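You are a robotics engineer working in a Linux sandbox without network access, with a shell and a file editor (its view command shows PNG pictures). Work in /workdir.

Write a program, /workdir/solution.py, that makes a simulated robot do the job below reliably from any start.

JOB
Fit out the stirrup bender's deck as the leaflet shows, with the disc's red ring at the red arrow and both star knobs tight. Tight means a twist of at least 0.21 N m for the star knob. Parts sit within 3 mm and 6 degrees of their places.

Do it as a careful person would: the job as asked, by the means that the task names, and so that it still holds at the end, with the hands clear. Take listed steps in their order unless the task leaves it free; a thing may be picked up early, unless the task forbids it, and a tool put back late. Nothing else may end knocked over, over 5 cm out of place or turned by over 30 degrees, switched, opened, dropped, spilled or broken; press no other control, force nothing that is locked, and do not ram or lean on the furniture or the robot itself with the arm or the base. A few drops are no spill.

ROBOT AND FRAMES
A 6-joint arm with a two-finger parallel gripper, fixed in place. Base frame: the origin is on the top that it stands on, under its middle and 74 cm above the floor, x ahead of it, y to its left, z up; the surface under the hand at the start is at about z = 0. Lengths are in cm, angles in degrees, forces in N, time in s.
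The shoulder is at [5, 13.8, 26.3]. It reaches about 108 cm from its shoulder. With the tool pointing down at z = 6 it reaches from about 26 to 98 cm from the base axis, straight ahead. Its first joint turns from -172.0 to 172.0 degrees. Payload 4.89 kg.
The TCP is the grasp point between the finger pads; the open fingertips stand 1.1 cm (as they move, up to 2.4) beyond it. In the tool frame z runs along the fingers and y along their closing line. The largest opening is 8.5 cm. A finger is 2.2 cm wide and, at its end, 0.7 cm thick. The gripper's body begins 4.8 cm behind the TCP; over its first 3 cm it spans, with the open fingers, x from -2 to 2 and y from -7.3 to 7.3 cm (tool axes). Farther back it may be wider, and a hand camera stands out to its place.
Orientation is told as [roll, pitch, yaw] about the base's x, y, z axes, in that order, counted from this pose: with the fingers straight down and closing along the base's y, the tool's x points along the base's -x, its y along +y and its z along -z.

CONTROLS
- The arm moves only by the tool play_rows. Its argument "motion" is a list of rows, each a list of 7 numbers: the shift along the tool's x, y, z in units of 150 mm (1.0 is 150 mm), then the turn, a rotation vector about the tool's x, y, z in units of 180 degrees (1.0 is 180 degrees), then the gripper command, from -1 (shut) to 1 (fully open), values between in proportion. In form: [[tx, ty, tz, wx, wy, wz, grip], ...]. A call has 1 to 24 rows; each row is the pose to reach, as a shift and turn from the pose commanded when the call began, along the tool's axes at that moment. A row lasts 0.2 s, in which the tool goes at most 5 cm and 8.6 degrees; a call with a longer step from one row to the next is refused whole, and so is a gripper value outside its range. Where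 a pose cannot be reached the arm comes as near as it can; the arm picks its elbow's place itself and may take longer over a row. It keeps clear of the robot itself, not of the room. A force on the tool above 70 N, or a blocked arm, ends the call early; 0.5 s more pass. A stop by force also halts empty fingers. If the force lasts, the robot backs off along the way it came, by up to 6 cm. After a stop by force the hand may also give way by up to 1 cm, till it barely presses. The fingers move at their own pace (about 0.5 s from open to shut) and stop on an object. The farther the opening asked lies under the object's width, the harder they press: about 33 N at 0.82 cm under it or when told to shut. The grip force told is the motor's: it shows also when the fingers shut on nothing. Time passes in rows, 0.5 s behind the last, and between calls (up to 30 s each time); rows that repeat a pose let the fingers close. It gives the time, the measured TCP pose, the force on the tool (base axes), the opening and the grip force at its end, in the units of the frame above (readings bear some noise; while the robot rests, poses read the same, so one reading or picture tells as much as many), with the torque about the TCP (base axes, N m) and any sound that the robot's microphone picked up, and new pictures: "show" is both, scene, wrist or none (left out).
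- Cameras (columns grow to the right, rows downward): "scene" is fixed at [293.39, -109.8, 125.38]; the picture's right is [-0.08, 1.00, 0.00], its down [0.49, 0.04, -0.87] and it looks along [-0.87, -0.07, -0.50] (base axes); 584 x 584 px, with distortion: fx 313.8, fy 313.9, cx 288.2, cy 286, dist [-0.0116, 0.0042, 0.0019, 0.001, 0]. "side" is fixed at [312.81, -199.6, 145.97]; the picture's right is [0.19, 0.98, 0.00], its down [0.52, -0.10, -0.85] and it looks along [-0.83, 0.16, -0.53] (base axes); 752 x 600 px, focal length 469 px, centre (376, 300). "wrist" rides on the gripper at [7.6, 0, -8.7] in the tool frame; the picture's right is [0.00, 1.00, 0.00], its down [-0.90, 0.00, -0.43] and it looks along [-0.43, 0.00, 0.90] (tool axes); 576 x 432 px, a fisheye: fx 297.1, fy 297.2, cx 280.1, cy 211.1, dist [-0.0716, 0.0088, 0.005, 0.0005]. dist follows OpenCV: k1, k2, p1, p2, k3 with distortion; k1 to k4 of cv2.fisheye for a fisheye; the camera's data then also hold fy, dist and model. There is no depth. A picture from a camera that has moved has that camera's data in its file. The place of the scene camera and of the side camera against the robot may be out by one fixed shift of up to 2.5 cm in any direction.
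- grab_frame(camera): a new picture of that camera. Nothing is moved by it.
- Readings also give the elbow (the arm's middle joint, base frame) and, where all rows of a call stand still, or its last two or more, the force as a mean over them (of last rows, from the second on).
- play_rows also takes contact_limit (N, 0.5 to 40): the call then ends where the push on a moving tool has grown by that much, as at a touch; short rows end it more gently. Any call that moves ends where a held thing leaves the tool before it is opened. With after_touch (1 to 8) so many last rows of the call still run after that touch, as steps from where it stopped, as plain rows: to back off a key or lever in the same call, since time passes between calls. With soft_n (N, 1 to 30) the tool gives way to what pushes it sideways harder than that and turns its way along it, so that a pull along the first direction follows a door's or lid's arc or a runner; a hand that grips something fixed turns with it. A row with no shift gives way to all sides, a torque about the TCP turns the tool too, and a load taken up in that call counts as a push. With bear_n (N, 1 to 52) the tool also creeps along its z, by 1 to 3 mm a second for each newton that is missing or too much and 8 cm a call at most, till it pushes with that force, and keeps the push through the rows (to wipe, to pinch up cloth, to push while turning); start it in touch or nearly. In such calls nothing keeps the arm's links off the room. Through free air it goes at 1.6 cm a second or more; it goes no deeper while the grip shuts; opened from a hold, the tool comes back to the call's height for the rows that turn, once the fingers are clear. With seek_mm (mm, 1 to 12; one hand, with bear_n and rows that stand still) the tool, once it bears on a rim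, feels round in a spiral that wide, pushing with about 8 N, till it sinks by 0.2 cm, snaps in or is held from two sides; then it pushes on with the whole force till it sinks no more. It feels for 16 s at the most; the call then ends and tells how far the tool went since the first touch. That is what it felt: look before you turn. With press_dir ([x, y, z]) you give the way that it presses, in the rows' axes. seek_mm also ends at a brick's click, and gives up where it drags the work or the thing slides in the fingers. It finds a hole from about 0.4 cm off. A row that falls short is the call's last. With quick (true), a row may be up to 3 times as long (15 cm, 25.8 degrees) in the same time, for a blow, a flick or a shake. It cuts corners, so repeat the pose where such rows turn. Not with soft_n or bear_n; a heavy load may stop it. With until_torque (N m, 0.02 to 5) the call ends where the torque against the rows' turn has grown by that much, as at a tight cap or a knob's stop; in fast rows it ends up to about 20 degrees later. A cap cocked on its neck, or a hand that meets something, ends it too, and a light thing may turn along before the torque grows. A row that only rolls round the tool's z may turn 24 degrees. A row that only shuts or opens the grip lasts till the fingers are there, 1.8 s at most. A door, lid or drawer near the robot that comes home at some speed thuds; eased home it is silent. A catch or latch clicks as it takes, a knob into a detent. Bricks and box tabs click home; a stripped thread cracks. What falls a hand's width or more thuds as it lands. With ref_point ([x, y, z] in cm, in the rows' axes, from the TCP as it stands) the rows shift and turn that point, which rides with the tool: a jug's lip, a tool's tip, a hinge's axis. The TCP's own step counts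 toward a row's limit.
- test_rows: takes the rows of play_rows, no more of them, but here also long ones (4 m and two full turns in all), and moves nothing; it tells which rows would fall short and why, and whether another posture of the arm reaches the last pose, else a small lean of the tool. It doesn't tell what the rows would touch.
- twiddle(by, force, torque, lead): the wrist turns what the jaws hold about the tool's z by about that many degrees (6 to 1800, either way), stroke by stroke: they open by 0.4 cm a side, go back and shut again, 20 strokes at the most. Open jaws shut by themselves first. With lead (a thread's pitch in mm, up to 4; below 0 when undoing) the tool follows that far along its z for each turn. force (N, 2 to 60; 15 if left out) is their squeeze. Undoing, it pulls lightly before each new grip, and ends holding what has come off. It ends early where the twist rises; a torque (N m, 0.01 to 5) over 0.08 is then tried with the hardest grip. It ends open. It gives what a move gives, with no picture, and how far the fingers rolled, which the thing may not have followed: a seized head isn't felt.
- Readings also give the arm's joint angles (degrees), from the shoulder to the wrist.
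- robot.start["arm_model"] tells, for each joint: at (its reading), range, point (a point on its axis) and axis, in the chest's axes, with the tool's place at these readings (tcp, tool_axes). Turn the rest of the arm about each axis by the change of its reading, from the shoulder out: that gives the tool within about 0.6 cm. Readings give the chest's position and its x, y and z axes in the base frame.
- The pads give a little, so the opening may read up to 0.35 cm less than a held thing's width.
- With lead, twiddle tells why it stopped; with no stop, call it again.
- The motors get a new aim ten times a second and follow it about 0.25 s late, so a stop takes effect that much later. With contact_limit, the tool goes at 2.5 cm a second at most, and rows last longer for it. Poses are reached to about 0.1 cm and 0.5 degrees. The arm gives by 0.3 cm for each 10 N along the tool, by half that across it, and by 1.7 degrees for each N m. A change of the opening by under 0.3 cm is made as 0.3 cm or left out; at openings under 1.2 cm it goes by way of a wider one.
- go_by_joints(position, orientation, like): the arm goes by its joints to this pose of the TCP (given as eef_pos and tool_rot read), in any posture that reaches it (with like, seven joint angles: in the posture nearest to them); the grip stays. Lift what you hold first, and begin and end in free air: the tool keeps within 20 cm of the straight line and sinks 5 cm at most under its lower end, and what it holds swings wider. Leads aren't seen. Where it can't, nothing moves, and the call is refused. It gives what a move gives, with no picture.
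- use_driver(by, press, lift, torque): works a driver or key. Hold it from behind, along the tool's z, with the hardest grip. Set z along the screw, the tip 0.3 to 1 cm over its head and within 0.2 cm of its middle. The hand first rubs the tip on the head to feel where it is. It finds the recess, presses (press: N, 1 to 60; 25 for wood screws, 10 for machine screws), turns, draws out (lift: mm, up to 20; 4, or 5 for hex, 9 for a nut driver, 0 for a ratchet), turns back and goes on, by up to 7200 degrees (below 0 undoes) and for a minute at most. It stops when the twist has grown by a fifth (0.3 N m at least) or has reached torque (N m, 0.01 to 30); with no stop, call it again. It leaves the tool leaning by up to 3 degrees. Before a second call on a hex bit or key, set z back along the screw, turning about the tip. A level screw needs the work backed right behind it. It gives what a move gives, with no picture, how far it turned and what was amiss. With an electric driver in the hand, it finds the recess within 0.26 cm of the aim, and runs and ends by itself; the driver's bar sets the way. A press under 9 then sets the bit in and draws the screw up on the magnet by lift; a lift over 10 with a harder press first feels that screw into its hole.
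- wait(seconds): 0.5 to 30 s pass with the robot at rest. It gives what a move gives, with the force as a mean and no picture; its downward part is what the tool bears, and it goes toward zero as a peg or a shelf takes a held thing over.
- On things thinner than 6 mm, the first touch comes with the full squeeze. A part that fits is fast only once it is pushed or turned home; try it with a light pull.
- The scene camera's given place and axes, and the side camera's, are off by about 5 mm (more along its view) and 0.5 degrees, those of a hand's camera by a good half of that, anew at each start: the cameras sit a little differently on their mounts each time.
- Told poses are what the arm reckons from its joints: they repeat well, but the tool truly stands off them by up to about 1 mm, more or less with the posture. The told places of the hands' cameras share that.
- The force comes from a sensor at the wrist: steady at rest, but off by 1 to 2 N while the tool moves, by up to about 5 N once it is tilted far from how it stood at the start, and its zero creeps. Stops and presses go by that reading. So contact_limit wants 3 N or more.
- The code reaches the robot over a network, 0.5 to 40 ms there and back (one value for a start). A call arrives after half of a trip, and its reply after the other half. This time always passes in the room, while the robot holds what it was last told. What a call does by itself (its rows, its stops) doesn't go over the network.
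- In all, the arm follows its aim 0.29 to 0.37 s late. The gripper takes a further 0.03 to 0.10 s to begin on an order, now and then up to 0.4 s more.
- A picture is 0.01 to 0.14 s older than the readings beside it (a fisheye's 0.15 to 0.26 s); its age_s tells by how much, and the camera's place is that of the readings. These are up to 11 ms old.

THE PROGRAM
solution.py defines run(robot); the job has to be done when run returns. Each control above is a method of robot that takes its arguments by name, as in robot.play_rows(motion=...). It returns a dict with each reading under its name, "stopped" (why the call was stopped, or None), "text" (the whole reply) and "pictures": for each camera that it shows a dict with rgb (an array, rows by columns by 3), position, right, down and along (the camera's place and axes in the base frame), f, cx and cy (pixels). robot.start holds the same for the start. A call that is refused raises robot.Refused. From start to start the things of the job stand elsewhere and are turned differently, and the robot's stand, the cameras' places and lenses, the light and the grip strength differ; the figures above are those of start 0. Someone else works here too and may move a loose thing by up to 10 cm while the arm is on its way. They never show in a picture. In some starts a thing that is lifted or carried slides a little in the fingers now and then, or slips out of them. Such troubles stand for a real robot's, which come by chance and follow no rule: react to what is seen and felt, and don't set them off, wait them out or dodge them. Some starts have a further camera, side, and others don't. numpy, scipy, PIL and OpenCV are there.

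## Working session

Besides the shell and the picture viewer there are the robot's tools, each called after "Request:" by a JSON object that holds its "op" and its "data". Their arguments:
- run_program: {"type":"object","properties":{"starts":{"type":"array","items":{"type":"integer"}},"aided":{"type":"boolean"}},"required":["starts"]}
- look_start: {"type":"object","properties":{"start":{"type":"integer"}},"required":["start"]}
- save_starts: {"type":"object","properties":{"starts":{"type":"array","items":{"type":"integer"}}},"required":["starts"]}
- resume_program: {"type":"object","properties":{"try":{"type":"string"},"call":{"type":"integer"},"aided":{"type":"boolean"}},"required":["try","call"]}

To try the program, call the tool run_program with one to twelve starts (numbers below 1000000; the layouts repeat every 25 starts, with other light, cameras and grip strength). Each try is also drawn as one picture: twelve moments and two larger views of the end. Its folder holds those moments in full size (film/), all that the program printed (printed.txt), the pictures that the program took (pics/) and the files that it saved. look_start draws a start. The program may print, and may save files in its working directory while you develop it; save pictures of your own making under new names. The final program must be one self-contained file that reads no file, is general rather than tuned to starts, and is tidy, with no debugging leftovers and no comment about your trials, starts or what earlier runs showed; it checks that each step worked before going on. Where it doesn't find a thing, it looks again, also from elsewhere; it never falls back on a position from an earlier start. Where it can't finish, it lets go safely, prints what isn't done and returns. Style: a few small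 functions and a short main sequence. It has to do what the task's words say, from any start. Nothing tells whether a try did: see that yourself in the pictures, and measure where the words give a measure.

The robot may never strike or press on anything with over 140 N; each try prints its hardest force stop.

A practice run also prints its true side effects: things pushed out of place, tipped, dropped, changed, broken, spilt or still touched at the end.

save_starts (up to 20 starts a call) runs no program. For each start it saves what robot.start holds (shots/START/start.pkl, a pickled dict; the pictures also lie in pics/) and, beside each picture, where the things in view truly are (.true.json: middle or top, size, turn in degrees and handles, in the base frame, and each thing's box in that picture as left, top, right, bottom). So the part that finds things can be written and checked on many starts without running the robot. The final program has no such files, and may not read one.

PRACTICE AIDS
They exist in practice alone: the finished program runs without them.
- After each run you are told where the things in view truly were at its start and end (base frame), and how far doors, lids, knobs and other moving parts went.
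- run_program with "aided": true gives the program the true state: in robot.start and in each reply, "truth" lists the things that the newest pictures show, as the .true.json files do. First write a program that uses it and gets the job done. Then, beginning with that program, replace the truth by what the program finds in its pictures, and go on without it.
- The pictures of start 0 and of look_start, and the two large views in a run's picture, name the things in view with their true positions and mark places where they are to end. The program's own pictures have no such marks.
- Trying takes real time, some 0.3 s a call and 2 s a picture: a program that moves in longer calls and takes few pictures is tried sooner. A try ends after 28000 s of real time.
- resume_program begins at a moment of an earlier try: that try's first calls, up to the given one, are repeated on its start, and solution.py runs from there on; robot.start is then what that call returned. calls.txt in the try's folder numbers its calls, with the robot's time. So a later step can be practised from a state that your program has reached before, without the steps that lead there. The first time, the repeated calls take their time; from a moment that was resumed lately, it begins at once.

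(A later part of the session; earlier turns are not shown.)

```bash
cd /workdir && cat dev/d_see.py dev/e_find.py
```

```text
# ---------------------------------------------------------------- measuring in pictures

COLOURS = {"bench": lambda light, red, blue: (abs(light) < 0.5) & (abs(red) < 0.1) & (abs(blue) < 0.06),
           "brass": lambda light, red, blue: (red > 0.15) & (red < 0.7) & (blue < np.clip(1.5 * light, 0, 0.4) - 0.45),
           "wood": lambda light, red, blue: (abs(red - 0.45) < 0.15) & (abs(blue + 0.35) < 0.15),
           "steel": lambda light, red, blue: (light > -1) & (abs(red - 0.22) < 0.15) & (abs(blue + 0.06) < 0.14),
           "paper": lambda light, red, blue: (light > -0.2) & (abs(red - 0.28) < 0.1) & (abs(blue) < 0.1),
           "black": lambda light, red, blue: (light < 1.7 * red - 0.65) & (red < 0.4) & (abs(blue) < 0.12),
           "red": lambda light, red, blue: (red > 0.7) & (blue > -0.5),
           "blue": lambda light, red, blue: (red < 0.3) & (blue > 0.2)}


class View:
    """A wrist picture with the camera's pose and a mask of what the hand and the screens leave visible."""

    def __init__(self, reply, mount, screens=()):
        self.reply, self.lens = reply, reply["pictures"]["wrist"]
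        self.image = cv2.GaussianBlur(np.ascontiguousarray(self.lens["rgb"], np.uint8), (0, 0), 0.6)
        told = shift(*self.lens["position"])
        told[:3, :3] = np.transpose([self.lens[axis] for axis in ("right", "down", "along")])
        self.pose = told @ mount
        self.open = np.zeros(self.image.shape[:2], np.uint8)
        cv2.circle(self.open, (int(self.lens["cx"]), int(self.lens["cy"])), int(0.99 * self.lens["f"]), 1, -1)
        for block in hand_blocks(reply["finger_gap"]):
            hull = cv2.convexHull(np.int32(self.pixels(apply(inv(CAMERA @ mount), block))))
            cv2.fillConvexPoly(self.open, hull, 0)
        self.open = cv2.erode(self.open * (1 - self.shade(screens)), np.ones((5, 5)), borderValue=0)

    def pixels(self, points):
        """Where points given in the camera's frame appear."""
        lens = self.lens
        off_axis = np.hypot(points[..., 0], points[..., 1]) + 1e-9
        angle = np.arctan2(off_axis, points[..., 2])
        bent = angle * np.polyval([*lens["dist"][::-1], 1], np.minimum(angle, 1.4) ** 2)
        return points[..., :2] * (bent / off_axis)[..., None] * (lens["f"], lens["fy"]) + (lens["cx"], lens["cy"])

    def project(self, points):
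        return self.pixels(apply(inv(self.pose), points))

    @cached_property
    def colours(self):
        """A bit for each of the COLOURS, told by the logarithms of lightness, redness and blueness against the bench."""
        red, green, blue = np.moveaxis(np.log(self.image + np.float32(8)), 2, 0)
        bench = (self.open > 0) & (green > 4.3) & (red < green - 0.12) & (abs(blue - green) < 0.12)
        tints = [tint - np.median(tint[bench] if bench.any() else tint) for tint in (green, red - green, blue - green)]
        return np.packbits([test(*tints) for test in COLOURS.values()], axis=0, bitorder="little")[0]

    def mask(self, colour):
        return (self.colours >> list(COLOURS).index(colour)) & 1

    def shade(self, solids):
        """A mask of where the solids appear."""
        shade = np.zeros_like(self.open)
        for solid in solids:
            rings = np.linspace(*np.split(apply(inv(self.pose), solid.edges()), 2), 2 + int(solid.half[2] / 3))
            for points in map(np.vstack, zip(rings, rings[1:])):
                if (points[:, 2] > 0).sum() > 2:
                    cv2.fillConvexPoly(shade, cv2.convexHull(np.int32(self.pixels(points[points[:, 2] > 0]))), 1)
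        return shade

    def plain(self, mask):
        """The part of a mask in which the picture has the colour that prevails there."""
        weight = np.float32(mask) + 1e-3
        mean = cv2.blur(self.image * weight[..., None], (91, 91)) / cv2.blur(weight, (91, 91))[..., None]
        usual = cv2.medianBlur(np.where(mask[..., None], self.image, np.uint8(mean)), 91)
        return mask * (norm(np.float32(self.image) - usual, axis=2) < 28)


def sample(image, pixels):
    grid = np.float32(pixels).reshape(len(pixels), -1, 2)
    return np.float32(cv2.remap(image, grid, None, cv2.INTER_LINEAR)).reshape(pixels.shape[:-1] + image.shape[2:])


def outline(kind, eye):
    """Points on the edges that face an eye, and the edges' directions, in the thing's frame."""
    def directions(loop):
        return np.roll(loop, -1, 0) - np.roll(loop, 1, 0)

    edges = [(mark, directions(mark)) for mark in kind.marks if eye[2] - mark[0, 2] > 0.3 * norm(eye)]
    for solid in kind.solids:
        rim, up = apply(solid.pose, solid.rim()), solid.pose[:3, 2] * solid.half[2]
        along = directions(rim)
        facing = (np.cross(along, up) * (eye - rim)).sum(1)
        for end in (up, -up):
            seen = (facing > 0) | ((eye - rim - end) @ end > 0)
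            edges.append((rim[seen] + end, along[seen]))
        for k in np.flatnonzero(facing * np.roll(facing, 1) < 0):
            foot = rim[k - int(abs(facing[k - 1]) < abs(facing[k]))]
            count = min(20, int(8 * norm(np.cross(up, eye - foot)) / norm(eye - foot)))
            edges.append((np.linspace(foot - 0.9 * up, foot + 0.9 * up, count), np.tile(up, (count, 1))))
    points, along = (np.vstack(column) for column in zip(*edges))
    return points, along / norm(along, axis=1, keepdims=True)


def in_sight(view, points, solids):
    """Which points are hidden neither by the hand nor by the solids."""
    rays = view.pose[:3, 3] - points
    rays /= norm(rays, axis=1, keepdims=True)
    steps = points[:, None] + rays[:, None] * np.geomspace(0.15, 12, 24)[:, None]
    near = [solid for solid in solids if solid.distance(steps[:, ::4]).min() < 3]
    free = clearance(steps, near).min(1) > -0.04 if near else True
    return free & (sample(view.open, view.project(points)) > 0.99)


class Trace:
    """A thing's visible edges in one view."""

    def __init__(self, view, thing, others):
        points, along = outline(thing.kind, apply(inv(thing.pose), view.pose[:3, 3]))
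        cores = [Solid(s.pose, s.half - (s.lobes, s.lobes, 0), s.round) for s in thing.solids]
        seen = in_sight(view, apply(thing.pose, points), cores + list(others))
        self.view, self.points, self.along = view, points[seen], along[seen]
        self.gleams = thing.kind.colour == "steel" and lean(thing.pose) > 45

    def pixels(self, to_camera):
        return self.view.pixels(apply(to_camera, self.points))

    def across(self, to_camera, reach, rough=False):
        """The edges' normals in the picture, offsets along them, and the contrast at each offset.

        On a thing that gleams the border of its colour counts too, and in a rough search nothing else does.
        """
        pixels = self.pixels(to_camera)
        along = self.view.pixels(apply(to_camera, self.points + 0.01 * self.along)) - pixels
        along /= norm(along, axis=1, keepdims=True) + 1e-12
        normals, offsets = along[:, ::-1] * (1, -1), np.arange(-reach, reach + 0.1, 0.25)
        spots = pixels[:, None] + normals[:, None] * offsets[:, None]
        over, lengthwise = (norm(sample(self.view.image, spots + way[:, None])
                                 - sample(self.view.image, spots - way[:, None]), axis=2) for way in (normals, along))
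        contrast = np.maximum(over - 0.7 * lengthwise, 0)
        if self.gleams:
            border = abs(cv2.filter2D(sample(20 * self.view.mask("steel"), spots), -1, np.sign([range(-8, 9)]) / 8))
            contrast = border if rough else border + contrast
        return normals, offsets, contrast


def slopes(trace, to_camera, values, normals):
    """How fast each edge point moves along its normal with each of the values."""
    here = trace.pixels(to_camera(values, trace.view))
    return np.transpose([((trace.pixels(to_camera(values + step, trace.view)) - here) * normals).sum(1) / 1e-3
                         for step in 1e-3 * np.eye(len(values))])


def snap(traces, to_camera, spread, reaches=(3, 2, 1.5, 1.5)):
    """The values (each about 0 +- spread) that lay the traces on the pictures' edges, and the share that fits."""
    values, share = np.zeros(len(spread)), 0.0
    for reach in reaches:
        rows, misses, weights = [], [], []
        for trace in traces:
            normals, offsets, contrast = trace.across(to_camera(values, trace.view), reach)
            best = contrast.max(1)
            crest = np.maximum(contrast - 0.85 * best[:, None], 1e-9)
            inside = np.maximum(contrast[:, 0], contrast[:, -1]) < best
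            rows.append(slopes(trace, to_camera, values, normals))
            misses.append(crest @ offsets / crest.sum(1))
            weights.append(inside * best ** 2 / (best ** 2 + 12 ** 2))
        rows, misses, weights = np.vstack(rows), np.concatenate(misses), np.concatenate(weights)
        step, prior = np.zeros(len(spread)), 1 / np.square(spread)
        for _ in range(5):
            trust = weights / (1 + ((misses - rows @ step) / (0.35 * reach)) ** 2)
            step = np.linalg.solve(rows.T * trust @ rows + np.diag(prior), rows.T * trust @ misses - prior * values)
        values, share = values + step, np.mean(weights * (np.abs(misses - rows @ step) < 1))
    return values, share


def sweep(traces, to_camera, ranges, count=13):
    """The values on a grid within the ranges at which the traces meet the most contrast."""
    grid = np.array(list(product(*(np.linspace(-r, r, count) if r else [0] for r in ranges))))
    total, zero = np.zeros(len(grid)), np.zeros(len(ranges))
    for trace in traces:
        normals, offsets, contrast = trace.across(to_camera(zero, trace.view), 25, rough=True)
        spots = np.searchsorted(offsets[:-1], slopes(trace, to_camera, zero, normals) @ grid.T)
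        total += np.take_along_axis(contrast / (contrast + 20), spots, 1).sum(0)
    return grid[total.argmax()]


def traces_of(thing, views, others=()):
    return [trace for trace in (Trace(view, thing, others) for view in views) if len(trace.points) >= 12]


ON_LEVEL = (1, 1, 0.01, 0.02, 0.02, 5)
ANYHOW = (1, 1, 0.5, 8, 8, 8)
IN_HAND = (0.07, 0.05, 0.3, 0.2, 2.5, 0.2)
UNMOVED = (0.07, 0.07, 0.05, 0.3, 0.3, 0.2)


def measure(thing, views, others=(), within=0.6, spread=ON_LEVEL, frame=None):
    """The thing as the views show it near its assumed pose, and the share of its edges that they show.

    The spread tells how far it may be shifted along, and turned about, the axes of the frame.
    """
    def stepped(step):
        return frame @ nudge(step) @ inv(frame) @ thing.pose

    def to_camera(step, view):
        return inv(view.pose) @ stepped(step)

    frame = shift(*thing.middle) if frame is None else frame
    upright_round = not thing.kind.repeat and lean(thing.pose) < 5
    swing = 0 if upright_round else min(30, 75 * within / max(thing.kind.solids[0].half))
    share = 0.0
    for coarse in (True, False) if within else (False,):
        traces = traces_of(thing, views, others)
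        if not traces:
            return thing, 0.0
        if coarse:
            step = sweep(traces, to_camera, (within, within, 0, 0, 0, swing))
        else:
            step, share = snap(traces, to_camera, spread)
        thing = Thing(thing.kind, stepped(step))
    return thing, share


def best_of(fits):
    return max(fits, key=lambda fit: fit[1])


def plan_grid(frame, half_x, half_y, z, cell):
    """Points on a level grid round a frame's origin; rows run along its y."""
    x, y = np.meshgrid(np.arange(-half_x, half_x, cell), np.arange(-half_y, half_y, cell))
    return apply(frame, np.dstack([x, y, z + 0 * x]))


def shows_arrow(view, deck):
    points = apply(deck.pose, [(x, -6.1, DECK_TOP) for x in (0, -2, 2)])
    red, green, _ = sample(view.image, view.project(points)).T + 1
    return red[0] / green[0] > 1.08 * max(red[1:] / green[1:])


def spot_deck(view):
    """The deck as one view shows it: a yellow rectangle of its size with its holes and arrow; or None."""
    grid, found = plan_grid(shift(*view.pose[:2, 3]), 60, 60, DECK_TOP, 0.25), []
    red, green, blue = np.moveaxis(sample(view.image, view.project(grid)), 2, 0)
    for paleness in (0.6, 0.8, 1.1):  # glare can bleach it white
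        yellow = np.uint8((red > 110) & (green > 0.55 * red) & (red > 0.9 * green) & (blue < paleness * green))
        yellow = cv2.morphologyEx(yellow, cv2.MORPH_OPEN, np.ones((15, 15)))
        for contour in cv2.findContours(yellow, cv2.RETR_LIST, cv2.CHAIN_APPROX_SIMPLE)[0]:
            (column, row), sides, angle = cv2.minAreaRect(contour)
            for quarter in range(4) if 280 < cv2.contourArea(contour) / 16 < 460 and max(sides) / 4 < 25 else []:
                guess = shift(*grid[int(row), int(column), :2]) @ turn(z=angle + 90 * quarter)
                found.append(measure(measure(Thing(DECK, guess), [view], within=1.8)[0], [view]))
    found = [(deck, share) for deck, share in found if share > 0.4 and shows_arrow(view, deck)]
    return best_of(found)[0] if found else None


def calibrate(deck, views):
    """The deck, the share of its edges that fit, and how the camera sits on its mount, from views all round it."""
    def to_camera(values, view):
        return inv(view.pose @ nudge(values[6:])) @ moved(deck.pose, values[:6])

    deck = Thing(DECK, shift(*deck.pose[:2, 3]) @ turn(z=heading(deck.pose)))
    spread = (1, 1, 0.02, 0.03, 0.03, 3, 0.3, 0.3, 0.3, 0.4, 0.4, 0.4)
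    values, share = snap(traces_of(deck, views, Thing(FITTINGS, deck.pose).solids), to_camera, spread,
                         (14, 10, 7, 5, 3, 2, 1.5, 1.5))
    return Thing(DECK, moved(deck.pose, values[:6])), share, nudge(values[6:])


# ---------------------------------------------------------------- searching

MESH = 0.25
LEVELS = (0, 0.5, 1.5, DECK_TOP, 4.5)  # of the bench and of the tops of the things on it


class Signs:
    """Where the views show a colour that none of the known solids accounts for."""

    def __init__(self, views, colour, others=()):
        self.views, self.layers = views, []
        similar = [solid for solid in others if solid.colour == colour or {solid.colour, colour} == {"steel", "black"}]
        backdrops = [solid for solid in similar if solid.colour in ("brass", "steel") and solid.half[0] > 4]
        for view in views:
            mask, explained = view.mask(colour), cv2.dilate(view.shade(similar), np.ones((5, 5)))
            for solid in backdrops:  # on a wide top of like colour a thing shows by its other shade
                face = np.uint8(view.shade([solid]) > view.shade([other for other in others if other.top > solid.top]))
                face = cv2.erode(face, np.ones((3, 3))) * view.open
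                if face.any():
                    mask, explained = mask * (1 - view.plain(face)), explained * (1 - face)
            percent = view.open * np.where(mask, 100 - 100 * explained, 100 - 70 * view.shade(others))
            self.layers.append(np.dstack([mask * percent, percent]))

    def on(self, grid):
        """For each point of a grid, the share of the views that show the colour there; steep views count most."""
        coarse, yes, votes = cv2.resize(grid, None, fx=0.25, fy=0.25, interpolation=cv2.INTER_AREA), 0 * grid[..., 0], 50
        for view, layers in zip(self.views, self.layers):
            way = coarse - view.pose[:3, 3]
            pixels, steepness = (cv2.resize(np.float32(values), grid.shape[1::-1])
                                 for values in (view.project(coarse), (abs(way[..., 2]) / norm(way, axis=2)) ** 3))
            shown, weight = cv2.split(sample(layers, pixels))
            yes, votes = yes + shown * steepness, votes + weight * steepness
        return np.float32(yes / votes)


def nearest(views, point, count=4):
    """The views that show a point from closest by."""
    seeing = [view for view in views if sample(view.open, view.project(point[None]))[0] > 0.99]
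    return sorted(seeing, key=lambda view: norm((view.pose[:3, 3] - point) * (1, 1, 0.6)))[:count]


class Area:
    """A stretch of the bench and the views that show it."""

    def __init__(self, views, frame, half_x, half_y):
        self.views, self.frame, self.grid = views, frame, plan_grid(frame, half_x, half_y, 0, MESH)
        self.bare = np.uint8(Signs(views, "bench").on(self.grid) > 0.5)
        self.bench = np.zeros_like(self.bare)
        cv2.fillConvexPoly(self.bench, cv2.convexHull(cv2.findNonZero(cv2.erode(self.bare, np.ones((13, 13))))), 1)

    def bare_spots(self):
        """Points with bare bench all round them."""
        wide = cv2.erode(cv2.medianBlur(self.bare, 9), np.ones((41, 41)), borderValue=0)
        return list(self.grid[::8, ::8][wide[::8, ::8] > 0])

    def likely_places(self, kind, signs, tilt, level, others, count, fallen=False):
        """Where a thing's cross-section, in any of its turns, best matches the map of its colour."""
        turns = range(0, 180, 6) if tilt or kind.repeat == 180 else [0]
        shapes = [Thing(kind, self.frame @ turn(z=angle) @ turn(y=tilt)).resting(level) for angle in turns]
        height = min(shapes[0].middle[2], level + 2.4)
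        grid = self.grid + (0, 0, height)
        free = np.minimum(clearance(grid, others), clearance(self.grid + (0, 0, level + 0.35), others)) > 0.15
        tops = [solid for solid in others if abs(solid.top - level) < 0.6]
        borne = clearance(self.grid + (0, 0, level), tops) < 1.5 if fallen and level else True
        rises = (-1.1, 0, 1.1, 2.1) if kind is PIN and not tilt else (0,)
        section = np.mean([signs.on(grid + (0, 0, rise)) for rise in rises], 0) * free
        reach = np.ceil(norm((shapes[0].points - shapes[0].middle)[:, :2], axis=1).max() + 1)
        best, which = np.zeros_like(section), np.zeros(section.shape, int)
        for k, shape in enumerate(shapes):
            patch = plan_grid(shift(*shape.middle[:2]) @ turn(z=heading(self.frame)), reach, reach, height, MESH)
            gap = clearance(patch, shape.solids)
            inside, outside = gap < 0, (gap > 0.3) & (gap < 0.9)
            match = cv2.filter2D(section, -1, np.float32(inside / inside.sum() - outside / outside.sum()))
            which[match > best], best = k, np.maximum(best, match * self.bench * free * borne)
        for _ in range(count):
            peak = np.unravel_index(best.argmax(), best.shape)
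            if best[peak] > 0.15:
                shape = shapes[which[peak]]
                guess = Thing(kind, shift(*(grid[peak] - shape.middle)[:2]) @ shape.pose)
                yield guess, best[peak]
                best[clearance(grid, guess.solids) < 0.6] = 0

    def find(self, kind, others, fallen=False):
        """The thing of a kind that the views show best, or None. A fallen one may lie anyhow and on anything."""
        tilts, levels = (kind.tilts, {kind.level, *LEVELS}) if fallen else (kind.tilts[:1], [kind.level])
        signs, found = Signs(self.views, kind.colour, others), []
        for tilt, level in product(tilts, levels):
            count = 7 if kind is PIN and not level else 3
            for guess, match in self.likely_places(kind, signs, tilt, level, others, count, fallen):
                views = nearest(self.views, guess.middle)
                for way in ways_round(guess, views):
                    rough, _ = best_of(measure(way, views, others, within) for within in (0.3, 1.0))
                    found.append((*measure(rough, views, others, 0.3), match))
        found.sort(key=merit, reverse=True)
        for thing, share, match in found[:3] if fallen else []:
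            leaning, better = measure_leaning(thing, nearest(self.views, thing.middle, 5), others)
            if better > share + 0.1:
                found.append((leaning, better - 0.1, match))
        found = [(thing, share, match) for thing, share, match in found if share > 0.28 and share * match > 0.19
                 and clearance(thing.middle, others) > 0 and thing.points[:, 2].min() > -0.3]
        return max(found, key=merit)[0] if found else None


def merit(finding):
    _, share, match = finding
    return share * np.sqrt(match)


def ways_round(thing, views):
    """The poses of a thing that are easily taken for each other."""
    if thing.kind is BAR:
        return [Thing(BAR, thing.pose @ shift(y=along)) for along in (0, -2.2, 2.2)]
    if thing.kind is DISC:
        face = plan_grid(np.eye(4), 4.5, 4.5, 1.15, MESH)
        red = Signs(views, "red").on(apply(thing.pose, face)) * (norm(face, axis=2) < 4.5)
        x, y, _ = np.tensordot(red, face)
        return [Thing(DISC, thing.pose @ turn(z=np.degrees(np.arctan2(y, x)) + 90))]
    lopsided = thing.kind in (KNOB, PEG, PIN) and lean(thing.pose) > 5
    return [thing.turned(turn(z=angle)) for angle in (0, 180)[:1 + lopsided]]


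def measure_leaning(thing, views, others):
    """The best fit of a thing that may lean on something."""
    size = norm(thing.points - thing.middle, axis=1).max()
    starts = [thing] + [thing.turned(turn(z=way) @ turn(x=min(tilt, 3 * tilt / size)) @ turn(z=-way))
                        for way, tilt in zip(range(0, 360, 30), (17, 34) * 6)]
    fits = [measure(start, views, others, 0.6, ANYHOW) for start in starts]
    return measure(best_of(fits)[0], views, others, 0, ANYHOW)
```

```bash
cd /workdir && cat dev/f_arm.py dev/h_cell.py
```

```text
# ---------------------------------------------------------------- moving

class Trouble(Exception):
    """A step did not go as planned."""


def joints_of(reply):
    return np.delete(reply["joint angles"], 2)


class Arm:
    """Moves the tool through poses and keeps the latest readings."""

    def __init__(self, robot):
        self.robot, self.reply, self.opening = robot, robot.start, WIDE
        self.aim = self.pose  # the pose last commanded, from which rows count

    @property
    def pose(self):
        roll, pitch, yaw = self.reply["tool_rot"]
        return shift(*self.reply["eef_pos"]) @ turn(z=yaw) @ turn(y=pitch) @ turn(x=roll) @ DOWN

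    @property
    def joints(self):
        return joints_of(self.reply)

    @property
    def gap(self):
        return self.reply["finger_gap"]

    def rows(self, path):
        changes = inv(self.aim) @ np.array(path)
        return [np.r_[c[:3, 3] / 15, rotvec(c) / 180, 2 * self.opening / WIDE - 1].tolist() for c in changes]

    def can_follow(self, path):
        """Asks the robot whether it reaches all poses of a path."""
        path = [path[k] for k in np.unique(np.linspace(0, len(path) - 1, 24).astype(int))]
        rows = np.array(self.rows(path))
        for before, row in zip(rows, rows[1:]):
            if norm(row[3:6] - before[3:6]) > 1:
                row[3:6] *= 1 - 2 / norm(row[3:6])
        return "fall short" not in self.robot.test_rows(motion=rows.tolist())["text"]

    def play(self, path, **options):
        """Goes along the poses; tells whether it got to their end."""
        for first in range(0, len(path), 20):
            stretch = path[first:first + 20]
            travelled = norm(stretch[-1][:3, 3] - self.aim[:3, 3])
            self.reply = self.robot.play_rows(motion=self.rows(stretch), **options)
            if self.reply["stopped"] or "out of reach" in self.reply["text"] or "bear_n" in options:
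                self.aim = self.pose
                return False
            error = inv(stretch[-1]) @ self.pose
            self.aim = stretch[-1] @ nudge(0.25 * (travelled > 4) * np.r_[error[:3, 3], rotvec(error)])
        return True

    def follow(self, path, **options):
        if not self.play(path, **options):
            raise Trouble(self.reply["stopped"] or "a pose was out of reach")

    def go(self, goal, step=2.0, **options):
        self.follow(line(self.aim, goal, step), **options)

    def open_to(self, opening):
        if self.opening != min(opening, WIDE):
            self.opening = min(opening, WIDE)
            self.play([self.aim] * 2)

    def twiddle(self, **options):
        self.reply = self.robot.twiddle(**options)
        self.aim, self.opening = self.pose, self.gap

    def snapshot(self):
        self.play([self.aim], show="wrist")
        return self.reply


def joint_path(start, end):
    """Joint angles from start to end, eased in and out, in steps that one row can take."""
    count = 2
    while True:
        ease = (1 - np.cos(np.linspace(0, np.pi, count + 1))) / 4 + np.linspace(0, 0.5, count + 1)
        path = start + np.outer(ease, end - start)
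        tools = np.array([links_at(joints)[2] for joints in path])
        excess = max(max(norm(step[:3, 3]) / 4, norm(rotvec(step)) / 8) for step in inv(tools[:-1]) @ tools[1:])
        if excess <= 1:
            return path[1:]
        count = int(count * excess) + 1


def joint_paths(start, end, detours):
    """The direct path between two postures, then ever wider detours by way of the raised posture."""
    yield joint_path(start, end)
    chance = np.random.default_rng(0)
    for width in range(detours):
        share, rise = chance.uniform(0, 0.5), min(1, chance.uniform(0.05, 0.15 + width / 10))
        vias = start + np.outer((share, 1 - share), end - start)
        vias += (RAISED - vias) * (0, rise, rise, rise, rise, 0) + chance.normal(0, width / 6, 6)
        yield np.vstack([joint_path(*leg) for leg in zip((start, *vias), (*vias, end))])


# ---------------------------------------------------------------- the work cell

HEADROOM = 5.6  # over every loose part


class Cell:
    """The arm together with what is known of the bench."""

    def __init__(self, robot):
        self.arm, self.mount = Arm(robot), np.eye(4)
        self.deck = None
        self.last_known = None  # the part that was handled last, as it was then
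        self.held, self.width = None, 0.0  # the held part, in the tool frame, and its width between the fingers
        self.fixed, self.loose, self.screens, self.spots = [], [], STAND[:3], []

    def solids(self, but=None):
        return STAND + [solid for thing in self.fixed + self.loose if thing is not but for solid in thing.solids]

    def missing(self):
        kinds = [thing.kind for thing in self.fixed + self.loose]
        return [kind for kind, count in STOCK.items() for _ in range(count - kinds.count(kind))]

    def holding(self):
        return self.held is not None and abs(self.arm.gap - self.width) < 0.45

    def load(self):
        """Points on the hand and on what it holds, in the tool frame."""
        return np.vstack(hand_blocks(self.arm.gap) + ([self.held.points] if self.held else []))

    def route(self, goal, detours=60):
        """A path through free air to a tool pose, or None."""
        points, solids = self.load(), self.solids() + [box(400, 400, -50, HEADROOM - 1)]
        first, last = max(room_with(self.arm.joints, points, solids), -2), room_at(goal, points, solids)
        for postures in joint_paths(self.arm.joints, joints_for(goal), detours) if last > 0 else []:
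            gain = 0.1 * np.arange(len(postures)) - 0.3
            needs = np.minimum(np.minimum(first + gain, last + gain[::-1]), 1.5)
            if all(room_with(joints, points, solids) >= need for joints, need in zip(postures, needs)):
                path = [links_at(joints)[2] for joints in postures]
                if self.arm.can_follow(path):
                    return path
        return None

    def travel(self, goal):
        path = self.route(goal)
        if path is None:
            raise Trouble("there is no free way")
        self.arm.follow(path)

    def view_of(self, reply):
        return View(reply, self.mount, self.screens + arm_solids(joints_of(reply)))

    def look(self):
        return self.view_of(self.arm.snapshot())

    def look_down_on(self, point, distance):
        """A view of a point from as nearly straight above as the arm can get; None if it cannot get near."""
        points, solids, start = self.load(), self.solids(), self.arm.joints
        for slant, way in [(0, 0), *product((15, 30, 45, 55), range(0, 360, 45))]:
            over = shift(*point) @ turn(z=bearing(point) + way) @ turn(y=slant) @ shift(z=distance * (1 + slant / 200))
            if clearance(np.linspace(point, over[:3, 3], 30)[4:], self.screens).min() < 1:
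                continue
            tools = [over @ turn(z=yaw) @ DOWN @ shift(*-CAMERA[:3, 3]) for yaw in range(0, 360, 20)]
            tools = [tool for tool in tools if room_at(tool, points, solids) > 1.5]
            for tool in sorted(tools, key=lambda tool: abs(joints_for(tool)[5] - start[5] / 2))[:3]:
                path = self.route(tool, 15)
                if path:
                    self.arm.follow(path)
                    return self.look()
        return None

    def look_over(self, points, distance):
        self.arm.open_to(WIDE)
        return [view for view in (self.look_down_on(point, distance) for point in points) if view]

    def look_round(self, point):
        return self.look_over(apply(shift(*point[:2]), [(0, 0, 0), (9, 0, 0), (0, 9, 0), (-9, 0, 0), (0, -9, 0)]), 26)

    def round_deck(self, places):
        return [apply(self.deck.pose, (x, y, 0)) for x, y in places]


def find_deck(cell):
    """Rises over everything on the bench and looks round until the deck is seen."""
    arm = cell.arm
    deck = spot_deck(cell.look())
    arm.go(shift(z=max(0.0, 34 - arm.pose[2, 3])) @ arm.pose)
    for height, way in product((34, 50), (10, -35, -70, 45, -105, 80)):
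        if deck:
            break
        path = cell.route(shift(SHOULDER[0]) @ turn(z=way) @ shift(43, 0, height) @ DOWN, 0)
        if path:
            arm.follow(path)
            deck = spot_deck(cell.look())
    if not deck:
        raise Trouble("the deck is not in sight")
    return deck


def measure_deck(cell, deck):
    """Looks at the deck from all sides, which fixes its pose and the camera's mount."""
    cell.fixed = [Thing(kind, deck.pose) for kind in (DECK, FITTINGS, BOUNDS)]
    stations = [(0, 0, 34, 0), (0, 5, 30, 90), (0, 0, 13, 170), (-7, 0, 14, 90), (7, 0, 14, 90),
                (7, 0, 11, 0), (0, 0, 13, -80), (0, 0, 13, -140)]
    views = []
    for x, y, z, yaw in stations:
        path = cell.route(deck.pose @ shift(x, y, z) @ turn(z=yaw) @ DOWN, 0)
        if path:
            cell.arm.follow(path)
            views.append(cell.look())
    if len(views) < 4:
        raise Trouble("the deck is out of reach")
    cell.deck, share, cell.mount = best_of(calibrate(deck.turned(turn(z=way)), views) for way in (0, 180))
    if share < 0.6:
        raise Trouble("the deck could not be measured")
    cell.fixed = [Thing(thing.kind, cell.deck.pose) for thing in cell.fixed]
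    return views


def spot_leaflet(area, others):
    """The leaflet, told by its white lower margin, by where the paper ends and by its outline; or None."""
    signs, fits, across = Signs(area.views, "paper", others), [], abs(np.arange(-24, 24, MESH))
    ends = np.sign(21 - across) * (across > 18) / (6 / MESH)
    for (margin, _), way in product(area.likely_places(LEAFLET_MARGIN, signs, 0, 0, others, 2), (0, 180)):
        foot = margin.pose @ turn(z=way) @ shift(y=-0.8)
        paper = signs.on(plan_grid(foot @ turn(x=90 - LEAFLET_SLANT) @ shift(y=6), 48, 6, 0, MESH)).mean(0)
        match = np.correlate(paper, ends, "valid")
        guess = Thing(LEAFLET, foot @ shift(match.argmax() * MESH - 24))
        fits.append((*measure(measure(guess, area.views, within=1.2)[0], area.views), max(0.0, match.max())))
    return max(fits, key=merit)[0] if fits and max(map(merit, fits)) > 0.2 else None


def find_leaflet(cell, views):
    """Finds the leaflet, the one tall thing to keep clear of, from above its height."""
    for places in ([(-14, 16), (14, 16)], [(30, 20), (0, 22), (-30, 20), (0, -15)]):
        views = [cell.view_of(view.reply) for view in views] + cell.look_over(cell.round_deck(places), 41)
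        leaflet = spot_leaflet(Area(views, cell.deck.pose, 50, 42), cell.solids())
        if leaflet:
            cell.fixed += [leaflet, Thing(LEAFLET_PROP, leaflet.pose)]
            cell.screens += leaflet.solids
            return [cell.view_of(view.reply) for view in views]
    raise Trouble("the leaflet is not in sight")


ROUNDS = ([(20, 14), (38, 12), (38, -12), (20, -15), (0, -17), (-20, -12), (-40, -6), (-42, 16), (-22, 14), (0, 15)],
          [(14, 0), (30, 24), (46, 0), (30, -20), (10, -22), (-12, -22), (-30, 2), (-52, 4), (-34, 26), (-14, 6)])
UNDER_STAND = np.array([(-8, 9, 0), (0, 11, 0), (8, 8, 0), (11, 0, 0), (10, -6, 0), (9, -13, 0), (0, -16, 0)], float)


def take_stock(cell, area, fallen):
    for kind in cell.missing():
        thing = area.find(kind, cell.solids(), fallen and bool(kind.width))
        if thing:
            cell.loose.append(thing)


def survey(cell, views=(), fallen=False):
    """Looks over the whole bench for the things that are not accounted for, and notes its bare spots."""
    for points in [*map(cell.round_deck, ROUNDS), UNDER_STAND]:
        views = [*views, *cell.look_over(points, 32)]
        area = Area(views, cell.deck.pose @ shift(y=5), 62, 40)
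        take_stock(cell, area, fallen)
        cell.spots = area.bare_spots()
        if not cell.missing():
            return


def search_near(cell, part):
    """Looks round the place where a part was for what has moved or dropped there, then over the whole bench."""
    views = cell.look_round(part.middle)
    for thing in [thing for thing in cell.loose if norm((thing.middle - part.middle)[:2]) < 14]:
        seen, share = measure(thing, nearest(views, thing.middle), cell.solids(but=thing))
        thing.pose = seen.pose
        if share < 0.33:
            cell.loose.remove(thing)
    if views:
        take_stock(cell, Area(views, shift(*part.middle[:2]), 24, 24), fallen=True)
    if part.kind in cell.missing() and clearance(part.points, cell.solids()).min() < 0.5:
        leaning, share = measure_leaning(part, views, cell.solids())
        if share > 0.45:
            cell.loose.append(leaning)
    if part.kind in cell.missing():
        survey(cell, views, fallen=True)
```

```bash
cd /workdir && cat dev/k_grasp.py dev/m_job.py
```

```text
# ---------------------------------------------------------------- choosing a grasp

SLACK = 1.1  # the fingers open this much wider than a part
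LIFT = 8.0


@dataclass
class Grasp:
    pick: np.ndarray  # the tool's pose
    held: Thing  # the part in the tool frame, once the fingers are shut
    width: float
    cost: float


def alike(thing):
    """All poses in which a part fills the same space."""
    kind, flips = thing.kind, [np.eye(4)]
    if kind in (WASHER, BAR, FEED_ROLLER, SLEEVE, PIN_ROLLER):
        flips.append(kind.solids[0].pose @ turn(x=180) @ inv(kind.solids[0].pose))
    every = kind.repeat if kind.repeat > 90 else 15
    return [thing.pose @ flip @ turn(z=angle) for flip in flips for angle in range(0, 360, every)]


def holds_of(kind):
    """The ways to hold a part, by its sides or by its ends.

    Each is a point on its axis, the fingertips' pose against that point, the width between them, how far
    they must reach past the point, and a cost.
    """
    tilts = [turn(y=tilt) @ DOWN for tilt in (*range(-170, 181, 10), -135, -45, 45, 135)]
    offsets = np.outer((0, -1.5, 1.5, -3, 3), (0, kind is BAR, kind is FEED_ROLLER))
    for offset, spin, tilt in product(np.unique(offsets, axis=0), (90, 270) if kind is BAR else range(0, 360, 15), tilts):
        yield offset + (0, 0, kind.grip), turn(z=spin) @ tilt, kind.width, 0.22, 14 * offset @ offset
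    length, radius = Thing(kind, np.eye(4)).points[:, 2].max(), min(solid.half[0] for solid in kind.solids)
    for end, tilt, aside in product((90, -90), tilts, (0, -0.7, 0.7)):
        tips, cost = turn(x=end) @ tilt @ shift(aside), 40 + 10 * abs(aside)
        if kind is FEED_ROLLER:  # by its shoulders, short of the axle
            yield (0, 0, 0), tips @ shift(z=-0.45 - kind.depth), 8.2, -0.5, cost
        elif len(kind.tilts) > 1:
            yield (0, 0, length / 2), tips, length, 0.5 - radius, cost


def grasps_of(thing, most_lean):
    """The grasps that get a fair bite of a part and keep the fingers over the bench or the level it lies on."""
    kind, foot = thing.kind, thing.points[:, 2].min()
    levels = (foot, 0) if foot > 0.5 else (foot,)
    core = np.outer(kind.depth * np.linspace(-0.8, 0.8, 9), (0, 0, 1))
    for (point, hold, width, bite, cost), depth, level in product(holds_of(kind), (1, 0.6, 0.3, -0.2, -0.6), levels):
        tips = thing.pose @ shift(*point) @ hold @ shift(z=depth * kind.depth)
        if tips[2, 2] < -np.cos(np.radians(most_lean)):
            rise = max(0.0, level + 0.06 - tips[2, 3] + abs(tips[2, :2]) @ (1.1, width / 2 + 1.25))
            x, _, z = apply(inv(shift(z=rise) @ tips) @ thing.pose, core + point).T
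            if min(np.minimum(1.1 - abs(x), -z).max(), depth + 0.5) > bite:
                pick = shift(z=rise) @ tips @ shift(z=-tip_reach(width))
                cost += 50 * (1 - depth) + 10 * rise + 150 * (lean(pick) > 55)
                yield Grasp(pick, Thing(kind, inv(pick) @ thing.pose), width, cost)


def way_out(tool, rise=LIFT):
    """From a grasp: a short way straight up, unless the fingers reach in under something, then back along them."""
    lifted = shift(z=1.5) @ tool if lean(tool) < 62 else tool @ shift(z=-1.5)
    return [lifted, lifted @ shift(z=-(rise - 1.5) / max(0.4, -tool[2, 2]))]


def strain(path, width, solids):
    """How much a way is disliked: for leaning, for tight room and for a twisted wrist."""
    hand, room = np.vstack(hand_blocks(width + SLACK) + hand_blocks(width)[:2]), 1.0
    for tool in path:
        room = min(room, room_at(tool, hand, solids))
        if room < 0.02 or apply(tool, hand)[:, 2].min() < 0:
            return np.inf
    return lean(path[0]) + 25 * (1 - room) ** 4 + abs(joints_for(path[0])[5]) / 30


def plan_move(thing, goals, solids, most_lean):
    """The best grasp that takes a thing to one of the goal poses, and that goal; None if there is none."""
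    best, lowest, known, goals = None, np.inf, {}, np.array(goals)
    for grasp in sorted(grasps_of(thing, min(72, most_lean + 30)), key=lambda grasp: grasp.cost + lean(grasp.pick)):
        places = goals @ inv(grasp.held.pose)
        places = places[places[:, 2, 2] < -np.cos(np.radians(most_lean))]
        if not len(places) or grasp.cost + lean(grasp.pick) + min(map(lean, places)) >= lowest:
            continue
        lifted, out = way_out(grasp.pick)
        cost = grasp.cost + strain([grasp.pick, lifted, *line(lifted, out, 3)], grasp.width, solids)
        for place in places:
            if cost + lean(place) < lowest:
                key = (place.round(2) + 0).tobytes()
                if key not in known:
                    known[key] = strain([shift(z=rise) @ place for rise in (0.2, 2, LIFT)], grasp.width, solids)
                if cost + known[key] < lowest:
                    best, lowest = (grasp, place @ grasp.held.pose), cost + known[key]
    return best


def handy_spots(spots, near, solids, count=3):
    """A few bare spots, well apart, that are roomy and easy to reach."""
    spots = np.reshape(spots, (-1, 3))
    dislike = (abs(norm((spots - SHOULDER)[:, :2], axis=1) - 52) + np.maximum(abs(bearing(spots)), 60)
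               + 0.3 * norm(spots - near, axis=1) - 3 * np.minimum(clearance(spots, solids), 12)
               - 3 * np.minimum(clearance(spots + (0, 0, 25), solids), 22))
    for _ in range(count):
        if np.isfinite(dislike).any():
            spot = spots[dislike.argmin()]
            dislike[norm(spots - spot, axis=1) < 10] = np.inf
            yield spot


def laid_out(kind, spot, tilt):
    """A part on a spot in various turns."""
    ways = range(0, 360, 45 if tilt or kind.repeat > 90 else 360)
    return [Thing(kind, shift(*spot) @ turn(z=bearing(spot) + way) @ turn(y=tilt)).resting() for way in ways]


def plan_aside(thing, spots, solids):
    """A move to a handy spot that leaves a part the right way up or, failing that, one move from it; or None."""
    def move_to(start, ends):
        return plan_move(start, [pose for end in ends for pose in alike(end)], solids, 52) if ends else None

    kind, spots = thing.kind, list(handy_spots(spots, thing.middle, solids))
    sideways = [tilt for tilt in kind.tilts[1:] if 80 < tilt < 100]
    for tilt, spot in product([kind.tilts[0], *sideways], spots):
        upright = laid_out(kind, spot, kind.tilts[0])
        ends = [end for end in laid_out(kind, spot, tilt)[2::4] if move_to(end, upright)] if tilt in sideways else upright
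        move = move_to(thing, ends)
        if move:
            return move
    return None


def rake_tips(thing, frame, on_top):
    """Fingertip poses behind a thing, or on its top, for drawing it along a frame's x axis."""
    x, _, z = apply(inv(frame), thing.points).T
    top = shift(max(0.0, x.max() - 1.15), 0, thing.solids[0].top - min(0.5, 0.9 * np.ptp(z)))
    for slant in range(20, 61, 5):
        behind = shift((x - (z - z.min()) * np.tan(np.radians(slant))).min() - 0.4, 0, z.min() + 0.15)
        yield frame @ (top if on_top else behind) @ turn(y=slant) @ shift(-1.1)
    if on_top:
        yield frame @ top @ shift(0.6)


def plan_rake(thing, gap, solids):
    """The tool's pose and the shift with which the fingertips draw a thing into the open; or None."""
    ways = bearing(thing.middle) + np.array([0, -45, 45, -90, 90, -135, 135, 180])
    if thing.kind is BAR:
        ways = sorted(heading(thing.pose @ turn(z=90)) + np.array([-90, 90]), key=lambda way: abs(np.sin(np.radians(way - ways[0]) / 2)))
    for length, on_top, way in product((12, 8, 4, 2), (False, True), ways):
        frame = shift(*thing.middle[:2]) @ turn(z=way)
        pull = shift(*(length * frame[:3, 0]))
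        if all(clearance(apply(step, thing.points + (0, 0, 0.3)), solids).min() > 0.2 for step in line(np.eye(4), pull, 1)):
            for tips, flip in product(rake_tips(thing, frame, on_top), (0, 180)):
                start = tips @ turn(z=flip) @ DOWN @ shift(z=-tip_reach(gap))
                path = [start, way_out(start)[0], *line(*way_out(start), 1), *line(start, pull @ start, 1), *way_out(pull @ start)]
                if np.isfinite(strain(path, gap - SLACK, solids)):
                    return start, pull
    return None


# ---------------------------------------------------------------- handling a part

def locate(cell, thing):
    """Takes a loose part off the list and measures it from above. Returns it with that view."""
    cell.loose.remove(thing)
    cell.last_known = thing
    views = cell.look_over([thing.middle], 19)
    seen, share = measure(thing, views, cell.solids(), 0.4)
    if share < 0.28 and traces_of(thing, views):
        raise Trouble(f"the {thing.kind.name} is no longer where it was")
    return seen, views


def last_look(cell, thing, views):
    """A part as it is seen from just over it."""
    late, others = cell.look(), cell.solids()
    seen, share = measure(thing, [late], others)
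    if share < 0.25:
        raise Trouble(f"the {thing.kind.name} is no longer where it was")
    views = [*views, late] if norm(seen.middle - thing.middle) < 0.4 else [late]
    likelier, _ = best_of(measure(way, views, others) for way in ways_round(seen, views))
    if norm((likelier.pose - seen.pose)[:3, 3]) > 1.5:
        cell.loose.append(likelier)
        raise Trouble(f"the {thing.kind.name} lies otherwise than it seemed")
    return measure(seen, views, others, 0)[0]


def pick_up(cell, thing, views, grasp):
    """Takes a part and lifts it clear."""
    arm = cell.arm
    cell.travel(way_out(grasp.pick)[1])
    arm.open_to(grasp.width + SLACK)
    arm.go(way_out(grasp.pick, 4)[1], 0.5, contact_limit=8)
    pick = last_look(cell, thing, views).pose @ inv(thing.pose) @ grasp.pick
    lifted, out = way_out(pick)
    if not arm.play(line(arm.aim, lifted, 0.5) + line(lifted, pick, 0.3), contact_limit=6):
        arm.play([shift(z=0.15) @ arm.aim])  # the fingertips come forward as they shut
    aside, _, short = (inv(arm.pose) @ pick)[:3, 3]
    if (arm.pose - pick)[2, 3] > 0.45:
        raise Trouble(f"the fingers met something on the way to the {thing.kind.name}")
    for opening in (grasp.width + 0.25, grasp.width - 0.1, 0):
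        arm.open_to(opening)
    if abs(arm.gap - grasp.width) > 0.4:
        raise Trouble(f"the fingers missed the {thing.kind.name}")
    cell.held, cell.width = Thing(thing.kind, shift(aside, 0, short) @ grasp.held.pose), grasp.width
    arm.go(lifted, 0.5, contact_limit=25)
    arm.go(out, 1)
    check_hold(cell)


def measure_held(thing, view, frame, swings):
    """The best fit of a part that has slid down between the fingers and swung about the frame's y axis."""
    starts = [frame @ turn(y=swing) @ shift(z=-drop) @ inv(frame) @ thing.pose
              for swing, drop in product(swings, np.arange(0, thing.kind.depth + 1.1, 0.25))]
    return best_of(measure(Thing(thing.kind, start), [view], within=0, spread=IN_HAND, frame=frame) for start in starts)


def check_hold(cell):
    """Looks at the part in the fingers and notes how it has slid or swung there."""
    arm, kind = cell.arm, cell.held.kind
    view = View(arm.snapshot(), cell.mount)
    if not cell.holding():
        raise Trouble(f"the {kind.name} slipped out")
    thing = Thing(kind, arm.pose @ cell.held.pose)
    frame = shift(*apply(thing.pose, (0, 0, kind.grip))) @ turn(z=heading(arm.pose @ turn(z=90)) - 90)
    seen, share = measure_held(thing, view, frame, [0])
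    if share < 0.4:
        swung, better = measure_held(thing, view, frame, (-21, -14, -7, 7, 14, 21))
        if better > 1.7 * share:
            seen, share = swung, better
    slid = norm(seen.middle - thing.middle) > 0.25 or norm(rotvec(inv(thing.pose) @ seen.pose)) > 3
    if slid and share > max(0.33, 0.08 + measure(thing, [view], within=0, spread=UNMOVED)[1]):
        cell.held = Thing(kind, inv(arm.pose) @ seen.pose)


def lower(cell, goal, entry):
    """Brings the held part over a goal pose and down until it bears."""
    arm = cell.arm
    height = max(entry + 3, LIFT - 1 - Thing(cell.held.kind, goal).points[:, 2].min())
    cell.travel(shift(z=height) @ goal @ inv(cell.held.pose))
    check_hold(cell)
    place = goal @ inv(cell.held.pose)
    arm.go(shift(z=entry + 2) @ place, 0.5, contact_limit=8)
    if arm.play(line(arm.aim, shift(z=entry + 0.5) @ place, 0.4), contact_limit=5):
        arm.play(line(arm.aim, shift(z=-1) @ place, 0.12), contact_limit=5)


def height_over(cell, goal):
    return (cell.arm.pose @ cell.held.pose - goal)[2, 3]


def insert(cell, goal, entry):
    """Lowers the held part into its seat, feeling for the way in if it lands on the rim."""
    arm = cell.arm
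    for seek in (2, 4):
        lower(cell, goal, entry)
        if height_over(cell, goal) > 0.3:
            arm.play([arm.aim] * 6, bear_n=10, seek_mm=seek, press_dir=(-arm.aim[2, :3]).tolist())
        if height_over(cell, goal) <= 0.3:
            return
        check_hold(cell)
        if -0.3 <= height_over(cell, goal) <= 0.55:
            return
        arm.go(shift(z=3) @ arm.aim, 0.5, contact_limit=25)
    raise Trouble(f"the {cell.held.kind.name} does not go in")


def let_go(cell):
    """Opens the fingers a little and draws them up out of everything."""
    arm = cell.arm
    if cell.held:
        cell.last_known, cell.held = Thing(cell.held.kind, arm.pose @ cell.held.pose), None
    if arm.opening == 0:
        arm.open_to(arm.gap + SLACK)
    rise = LIFT + 4 - arm.pose[2, 3]
    for tool in way_out(arm.aim, max(5.5, rise)) if rise > 0 else []:
        arm.play(line(arm.aim, tool, 1))


def rake_out(cell, thing):
    """Draws a part that the fingers cannot get round out into the open."""
    arm, gap = cell.arm, 1.5 if thing.kind.width > 1.5 else 0.3
    stroke = plan_rake(thing, gap, cell.solids())
    if not stroke:
        raise Trouble(f"the fingers cannot get at the {thing.kind.name}")
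    start, pull = stroke
    lifted, out = way_out(start)
    cell.travel(out)
    arm.open_to(gap)
    arm.go(lifted, 0.5, contact_limit=8)
    arm.play(line(lifted, start, 0.15), contact_limit=10)
    arm.go(pull @ arm.aim, 0.5, contact_limit=25)
    let_go(cell)
    search_near(cell, Thing(thing.kind, pull @ thing.pose))


def set_aside(cell, thing, views):
    """Puts a part down at a handier spot, or in a handier way."""
    move = plan_aside(thing, cell.spots, cell.solids())
    if not move:
        return rake_out(cell, thing)
    grasp, goal = move
    pick_up(cell, thing, views, grasp)
    lower(cell, goal, 0)
    let_go(cell)
    cell.loose.append(Thing(thing.kind, goal))


def free_hand(cell):
    """Puts down what the fingers still hold, on bare bench if there is a way, and draws back."""
    arm = cell.arm
    if cell.holding():
        arm.play(line(arm.aim, shift(z=max(0.0, 14 - arm.pose[2, 3])) @ arm.aim, 0.5), contact_limit=25)
        here = arm.aim @ cell.held.pose
        roomy = [spot for spot in cell.spots if clearance(spot, cell.solids()) > 9]
        for spot in sorted(roomy, key=lambda spot: norm(spot - here[:3, 3]))[:40:4]:
            path = cell.route(shift(*(spot - here[:3, 3])[:2]) @ arm.aim, 10)
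            if path:
                arm.play(path)
                break
    if cell.holding():
        drop = apply(arm.aim, cell.load())[:, 2].min() + 0.5
        arm.play(line(arm.aim, shift(z=-drop) @ arm.aim, 0.3), contact_limit=5)
    let_go(cell)


# ---------------------------------------------------------------- the job

@dataclass
class Seat:
    kind: Kind
    pose: np.ndarray  # in the deck's frame
    entry: float  # how far above that the part first meets its counterpart


SEATS = [Seat(WASHER, shift(0, 0, 3), 1.3),
         Seat(DISC, shift(0, 0, 3.4), 0.9),
         *(Seat(BAR, shift(7.6 * side, 0, 3), 2.4) for side in SIDES),
         *(Seat(KNOB, shift(7.6 * side, 6.2, 4.6), 0.8) for side in SIDES),
         *(Seat(FEED_ROLLER, shift(13.7 * side, 0, 3.58) @ turn(x=90), 1.4) for side in SIDES),
         Seat(PEG, shift(0, 6.4, 1.5), 1.5),
         Seat(SLEEVE, shift(0, 0, 4.8), 3.6),
         *(Seat(PIN, shift(x, -3.3, 3.5), 1.2) for x in (0, -7.6)),
         *(Seat(PIN_ROLLER, shift(x, -3.3, 4.8), 3.35) for x in (0, -7.6))]
KNOB_TORQUE, KNOB_PITCH = 0.33, 1.25  # N m, mm


def screw_on(cell, goal, entry):
    """Stands the held knob on its stud and turns it until it is tight."""
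    arm = cell.arm
    lower(cell, shift(z=entry) @ goal, 0)
    if not cell.holding() or abs(height_over(cell, goal) - entry) > 0.35 or lean(arm.pose) > 4:
        raise Trouble("the star knob does not stand square on its stud")
    for _ in range(6):
        arm.twiddle(by=1800, force=15, torque=KNOB_TORQUE, lead=KNOB_PITCH)
        if "torque asked" in (arm.reply["stopped"] or ""):
            return
    let_go(cell)
    raise Trouble("the star knob does not tighten")


def is_seated(cell, part, views):
    """Whether the views show a part in its seat."""
    seen, share = measure(part, views, cell.solids(but=part), 0.65)
    return share > 0.3 and norm(seen.middle - part.middle) < 0.4


def next_part(cell, seated):
    """A loose part that the seated one would pen in, or else one that suits the seat; None if there is none."""
    in_the_way = [thing for thing in cell.loose if thing.kind.width and clearance(thing.points, seated.solids).min() < 2]
    return next(iter(in_the_way + [thing for thing in cell.loose[::-1] if thing.kind is seated.kind]), None)


def move_part(cell, thing, seated, entry):
    """Takes a part to the seat or, if it cannot go there in one move, aside. Tells whether the seat is filled."""
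    thing, views = locate(cell, thing)
    move = thing.kind is seated.kind and plan_move(thing, alike(seated), cell.solids(), 2 if thing.kind is KNOB else 25)
    if not move:
        set_aside(cell, thing, views)
        return False
    grasp, goal = move
    pick_up(cell, thing, views, grasp)
    (screw_on if thing.kind is KNOB else insert)(cell, goal, entry)
    let_go(cell)
    if not (is_seated(cell, seated, [cell.look()]) or is_seated(cell, seated, cell.look_round(seated.middle))):
        raise Trouble(f"the {thing.kind.name} is not in its seat")
    cell.fixed.append(seated)
    return True


def fill(cell, seat):
    """Fills a seat. After any trouble it frees the hand, finds the part anew and starts over."""
    seated, astray = Thing(seat.kind, cell.deck.pose @ seat.pose), False
    for _ in range(12):
        try:
            if astray:
                astray = False
                search_near(cell, cell.last_known)
            for _ in range(2):
                if not next_part(cell, seated):
                    survey(cell, fallen=True)
            thing = next_part(cell, seated)
            if not thing:
                break
            if move_part(cell, thing, seated, seat.entry):
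                return
        except (Trouble, cell.arm.robot.Refused) as trouble:
            print(f"{seat.kind.name}: {trouble}; looking again")
            free_hand(cell)
            astray = True
    raise Trouble(f"the {seat.kind.name} could not be {'fitted' if astray or next_part(cell, seated) else 'found'}")


def unseated(cell):
    """The names of the fitted parts that a last look from above does not show in their seats."""
    views = cell.look_over(cell.round_deck([(-9, 0), (9, 0), (0, -10)]), 27)
    return [part.kind.name for part in cell.fixed
            if part.kind.width and part.kind is not WASHER and not is_seated(cell, part, views)]


def run(robot):
    cell, to_do = Cell(robot), list(SEATS)
    try:
        views = measure_deck(cell, find_deck(cell))
        survey(cell, find_leaflet(cell, views))
        while to_do:
            fill(cell, to_do[0])
            to_do.pop(0)
        doubtful = unseated(cell)
        print(f"Not seen in place: {', '.join(doubtful)}" if doubtful else "The deck is fitted out and both knobs are tight.")
    except (Trouble, robot.Refused) as trouble:
        free_hand(cell)
        print(f"Stopped: {trouble}. Not fitted: {', '.join(seat.kind.name for seat in to_do) or 'nothing'}")
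```

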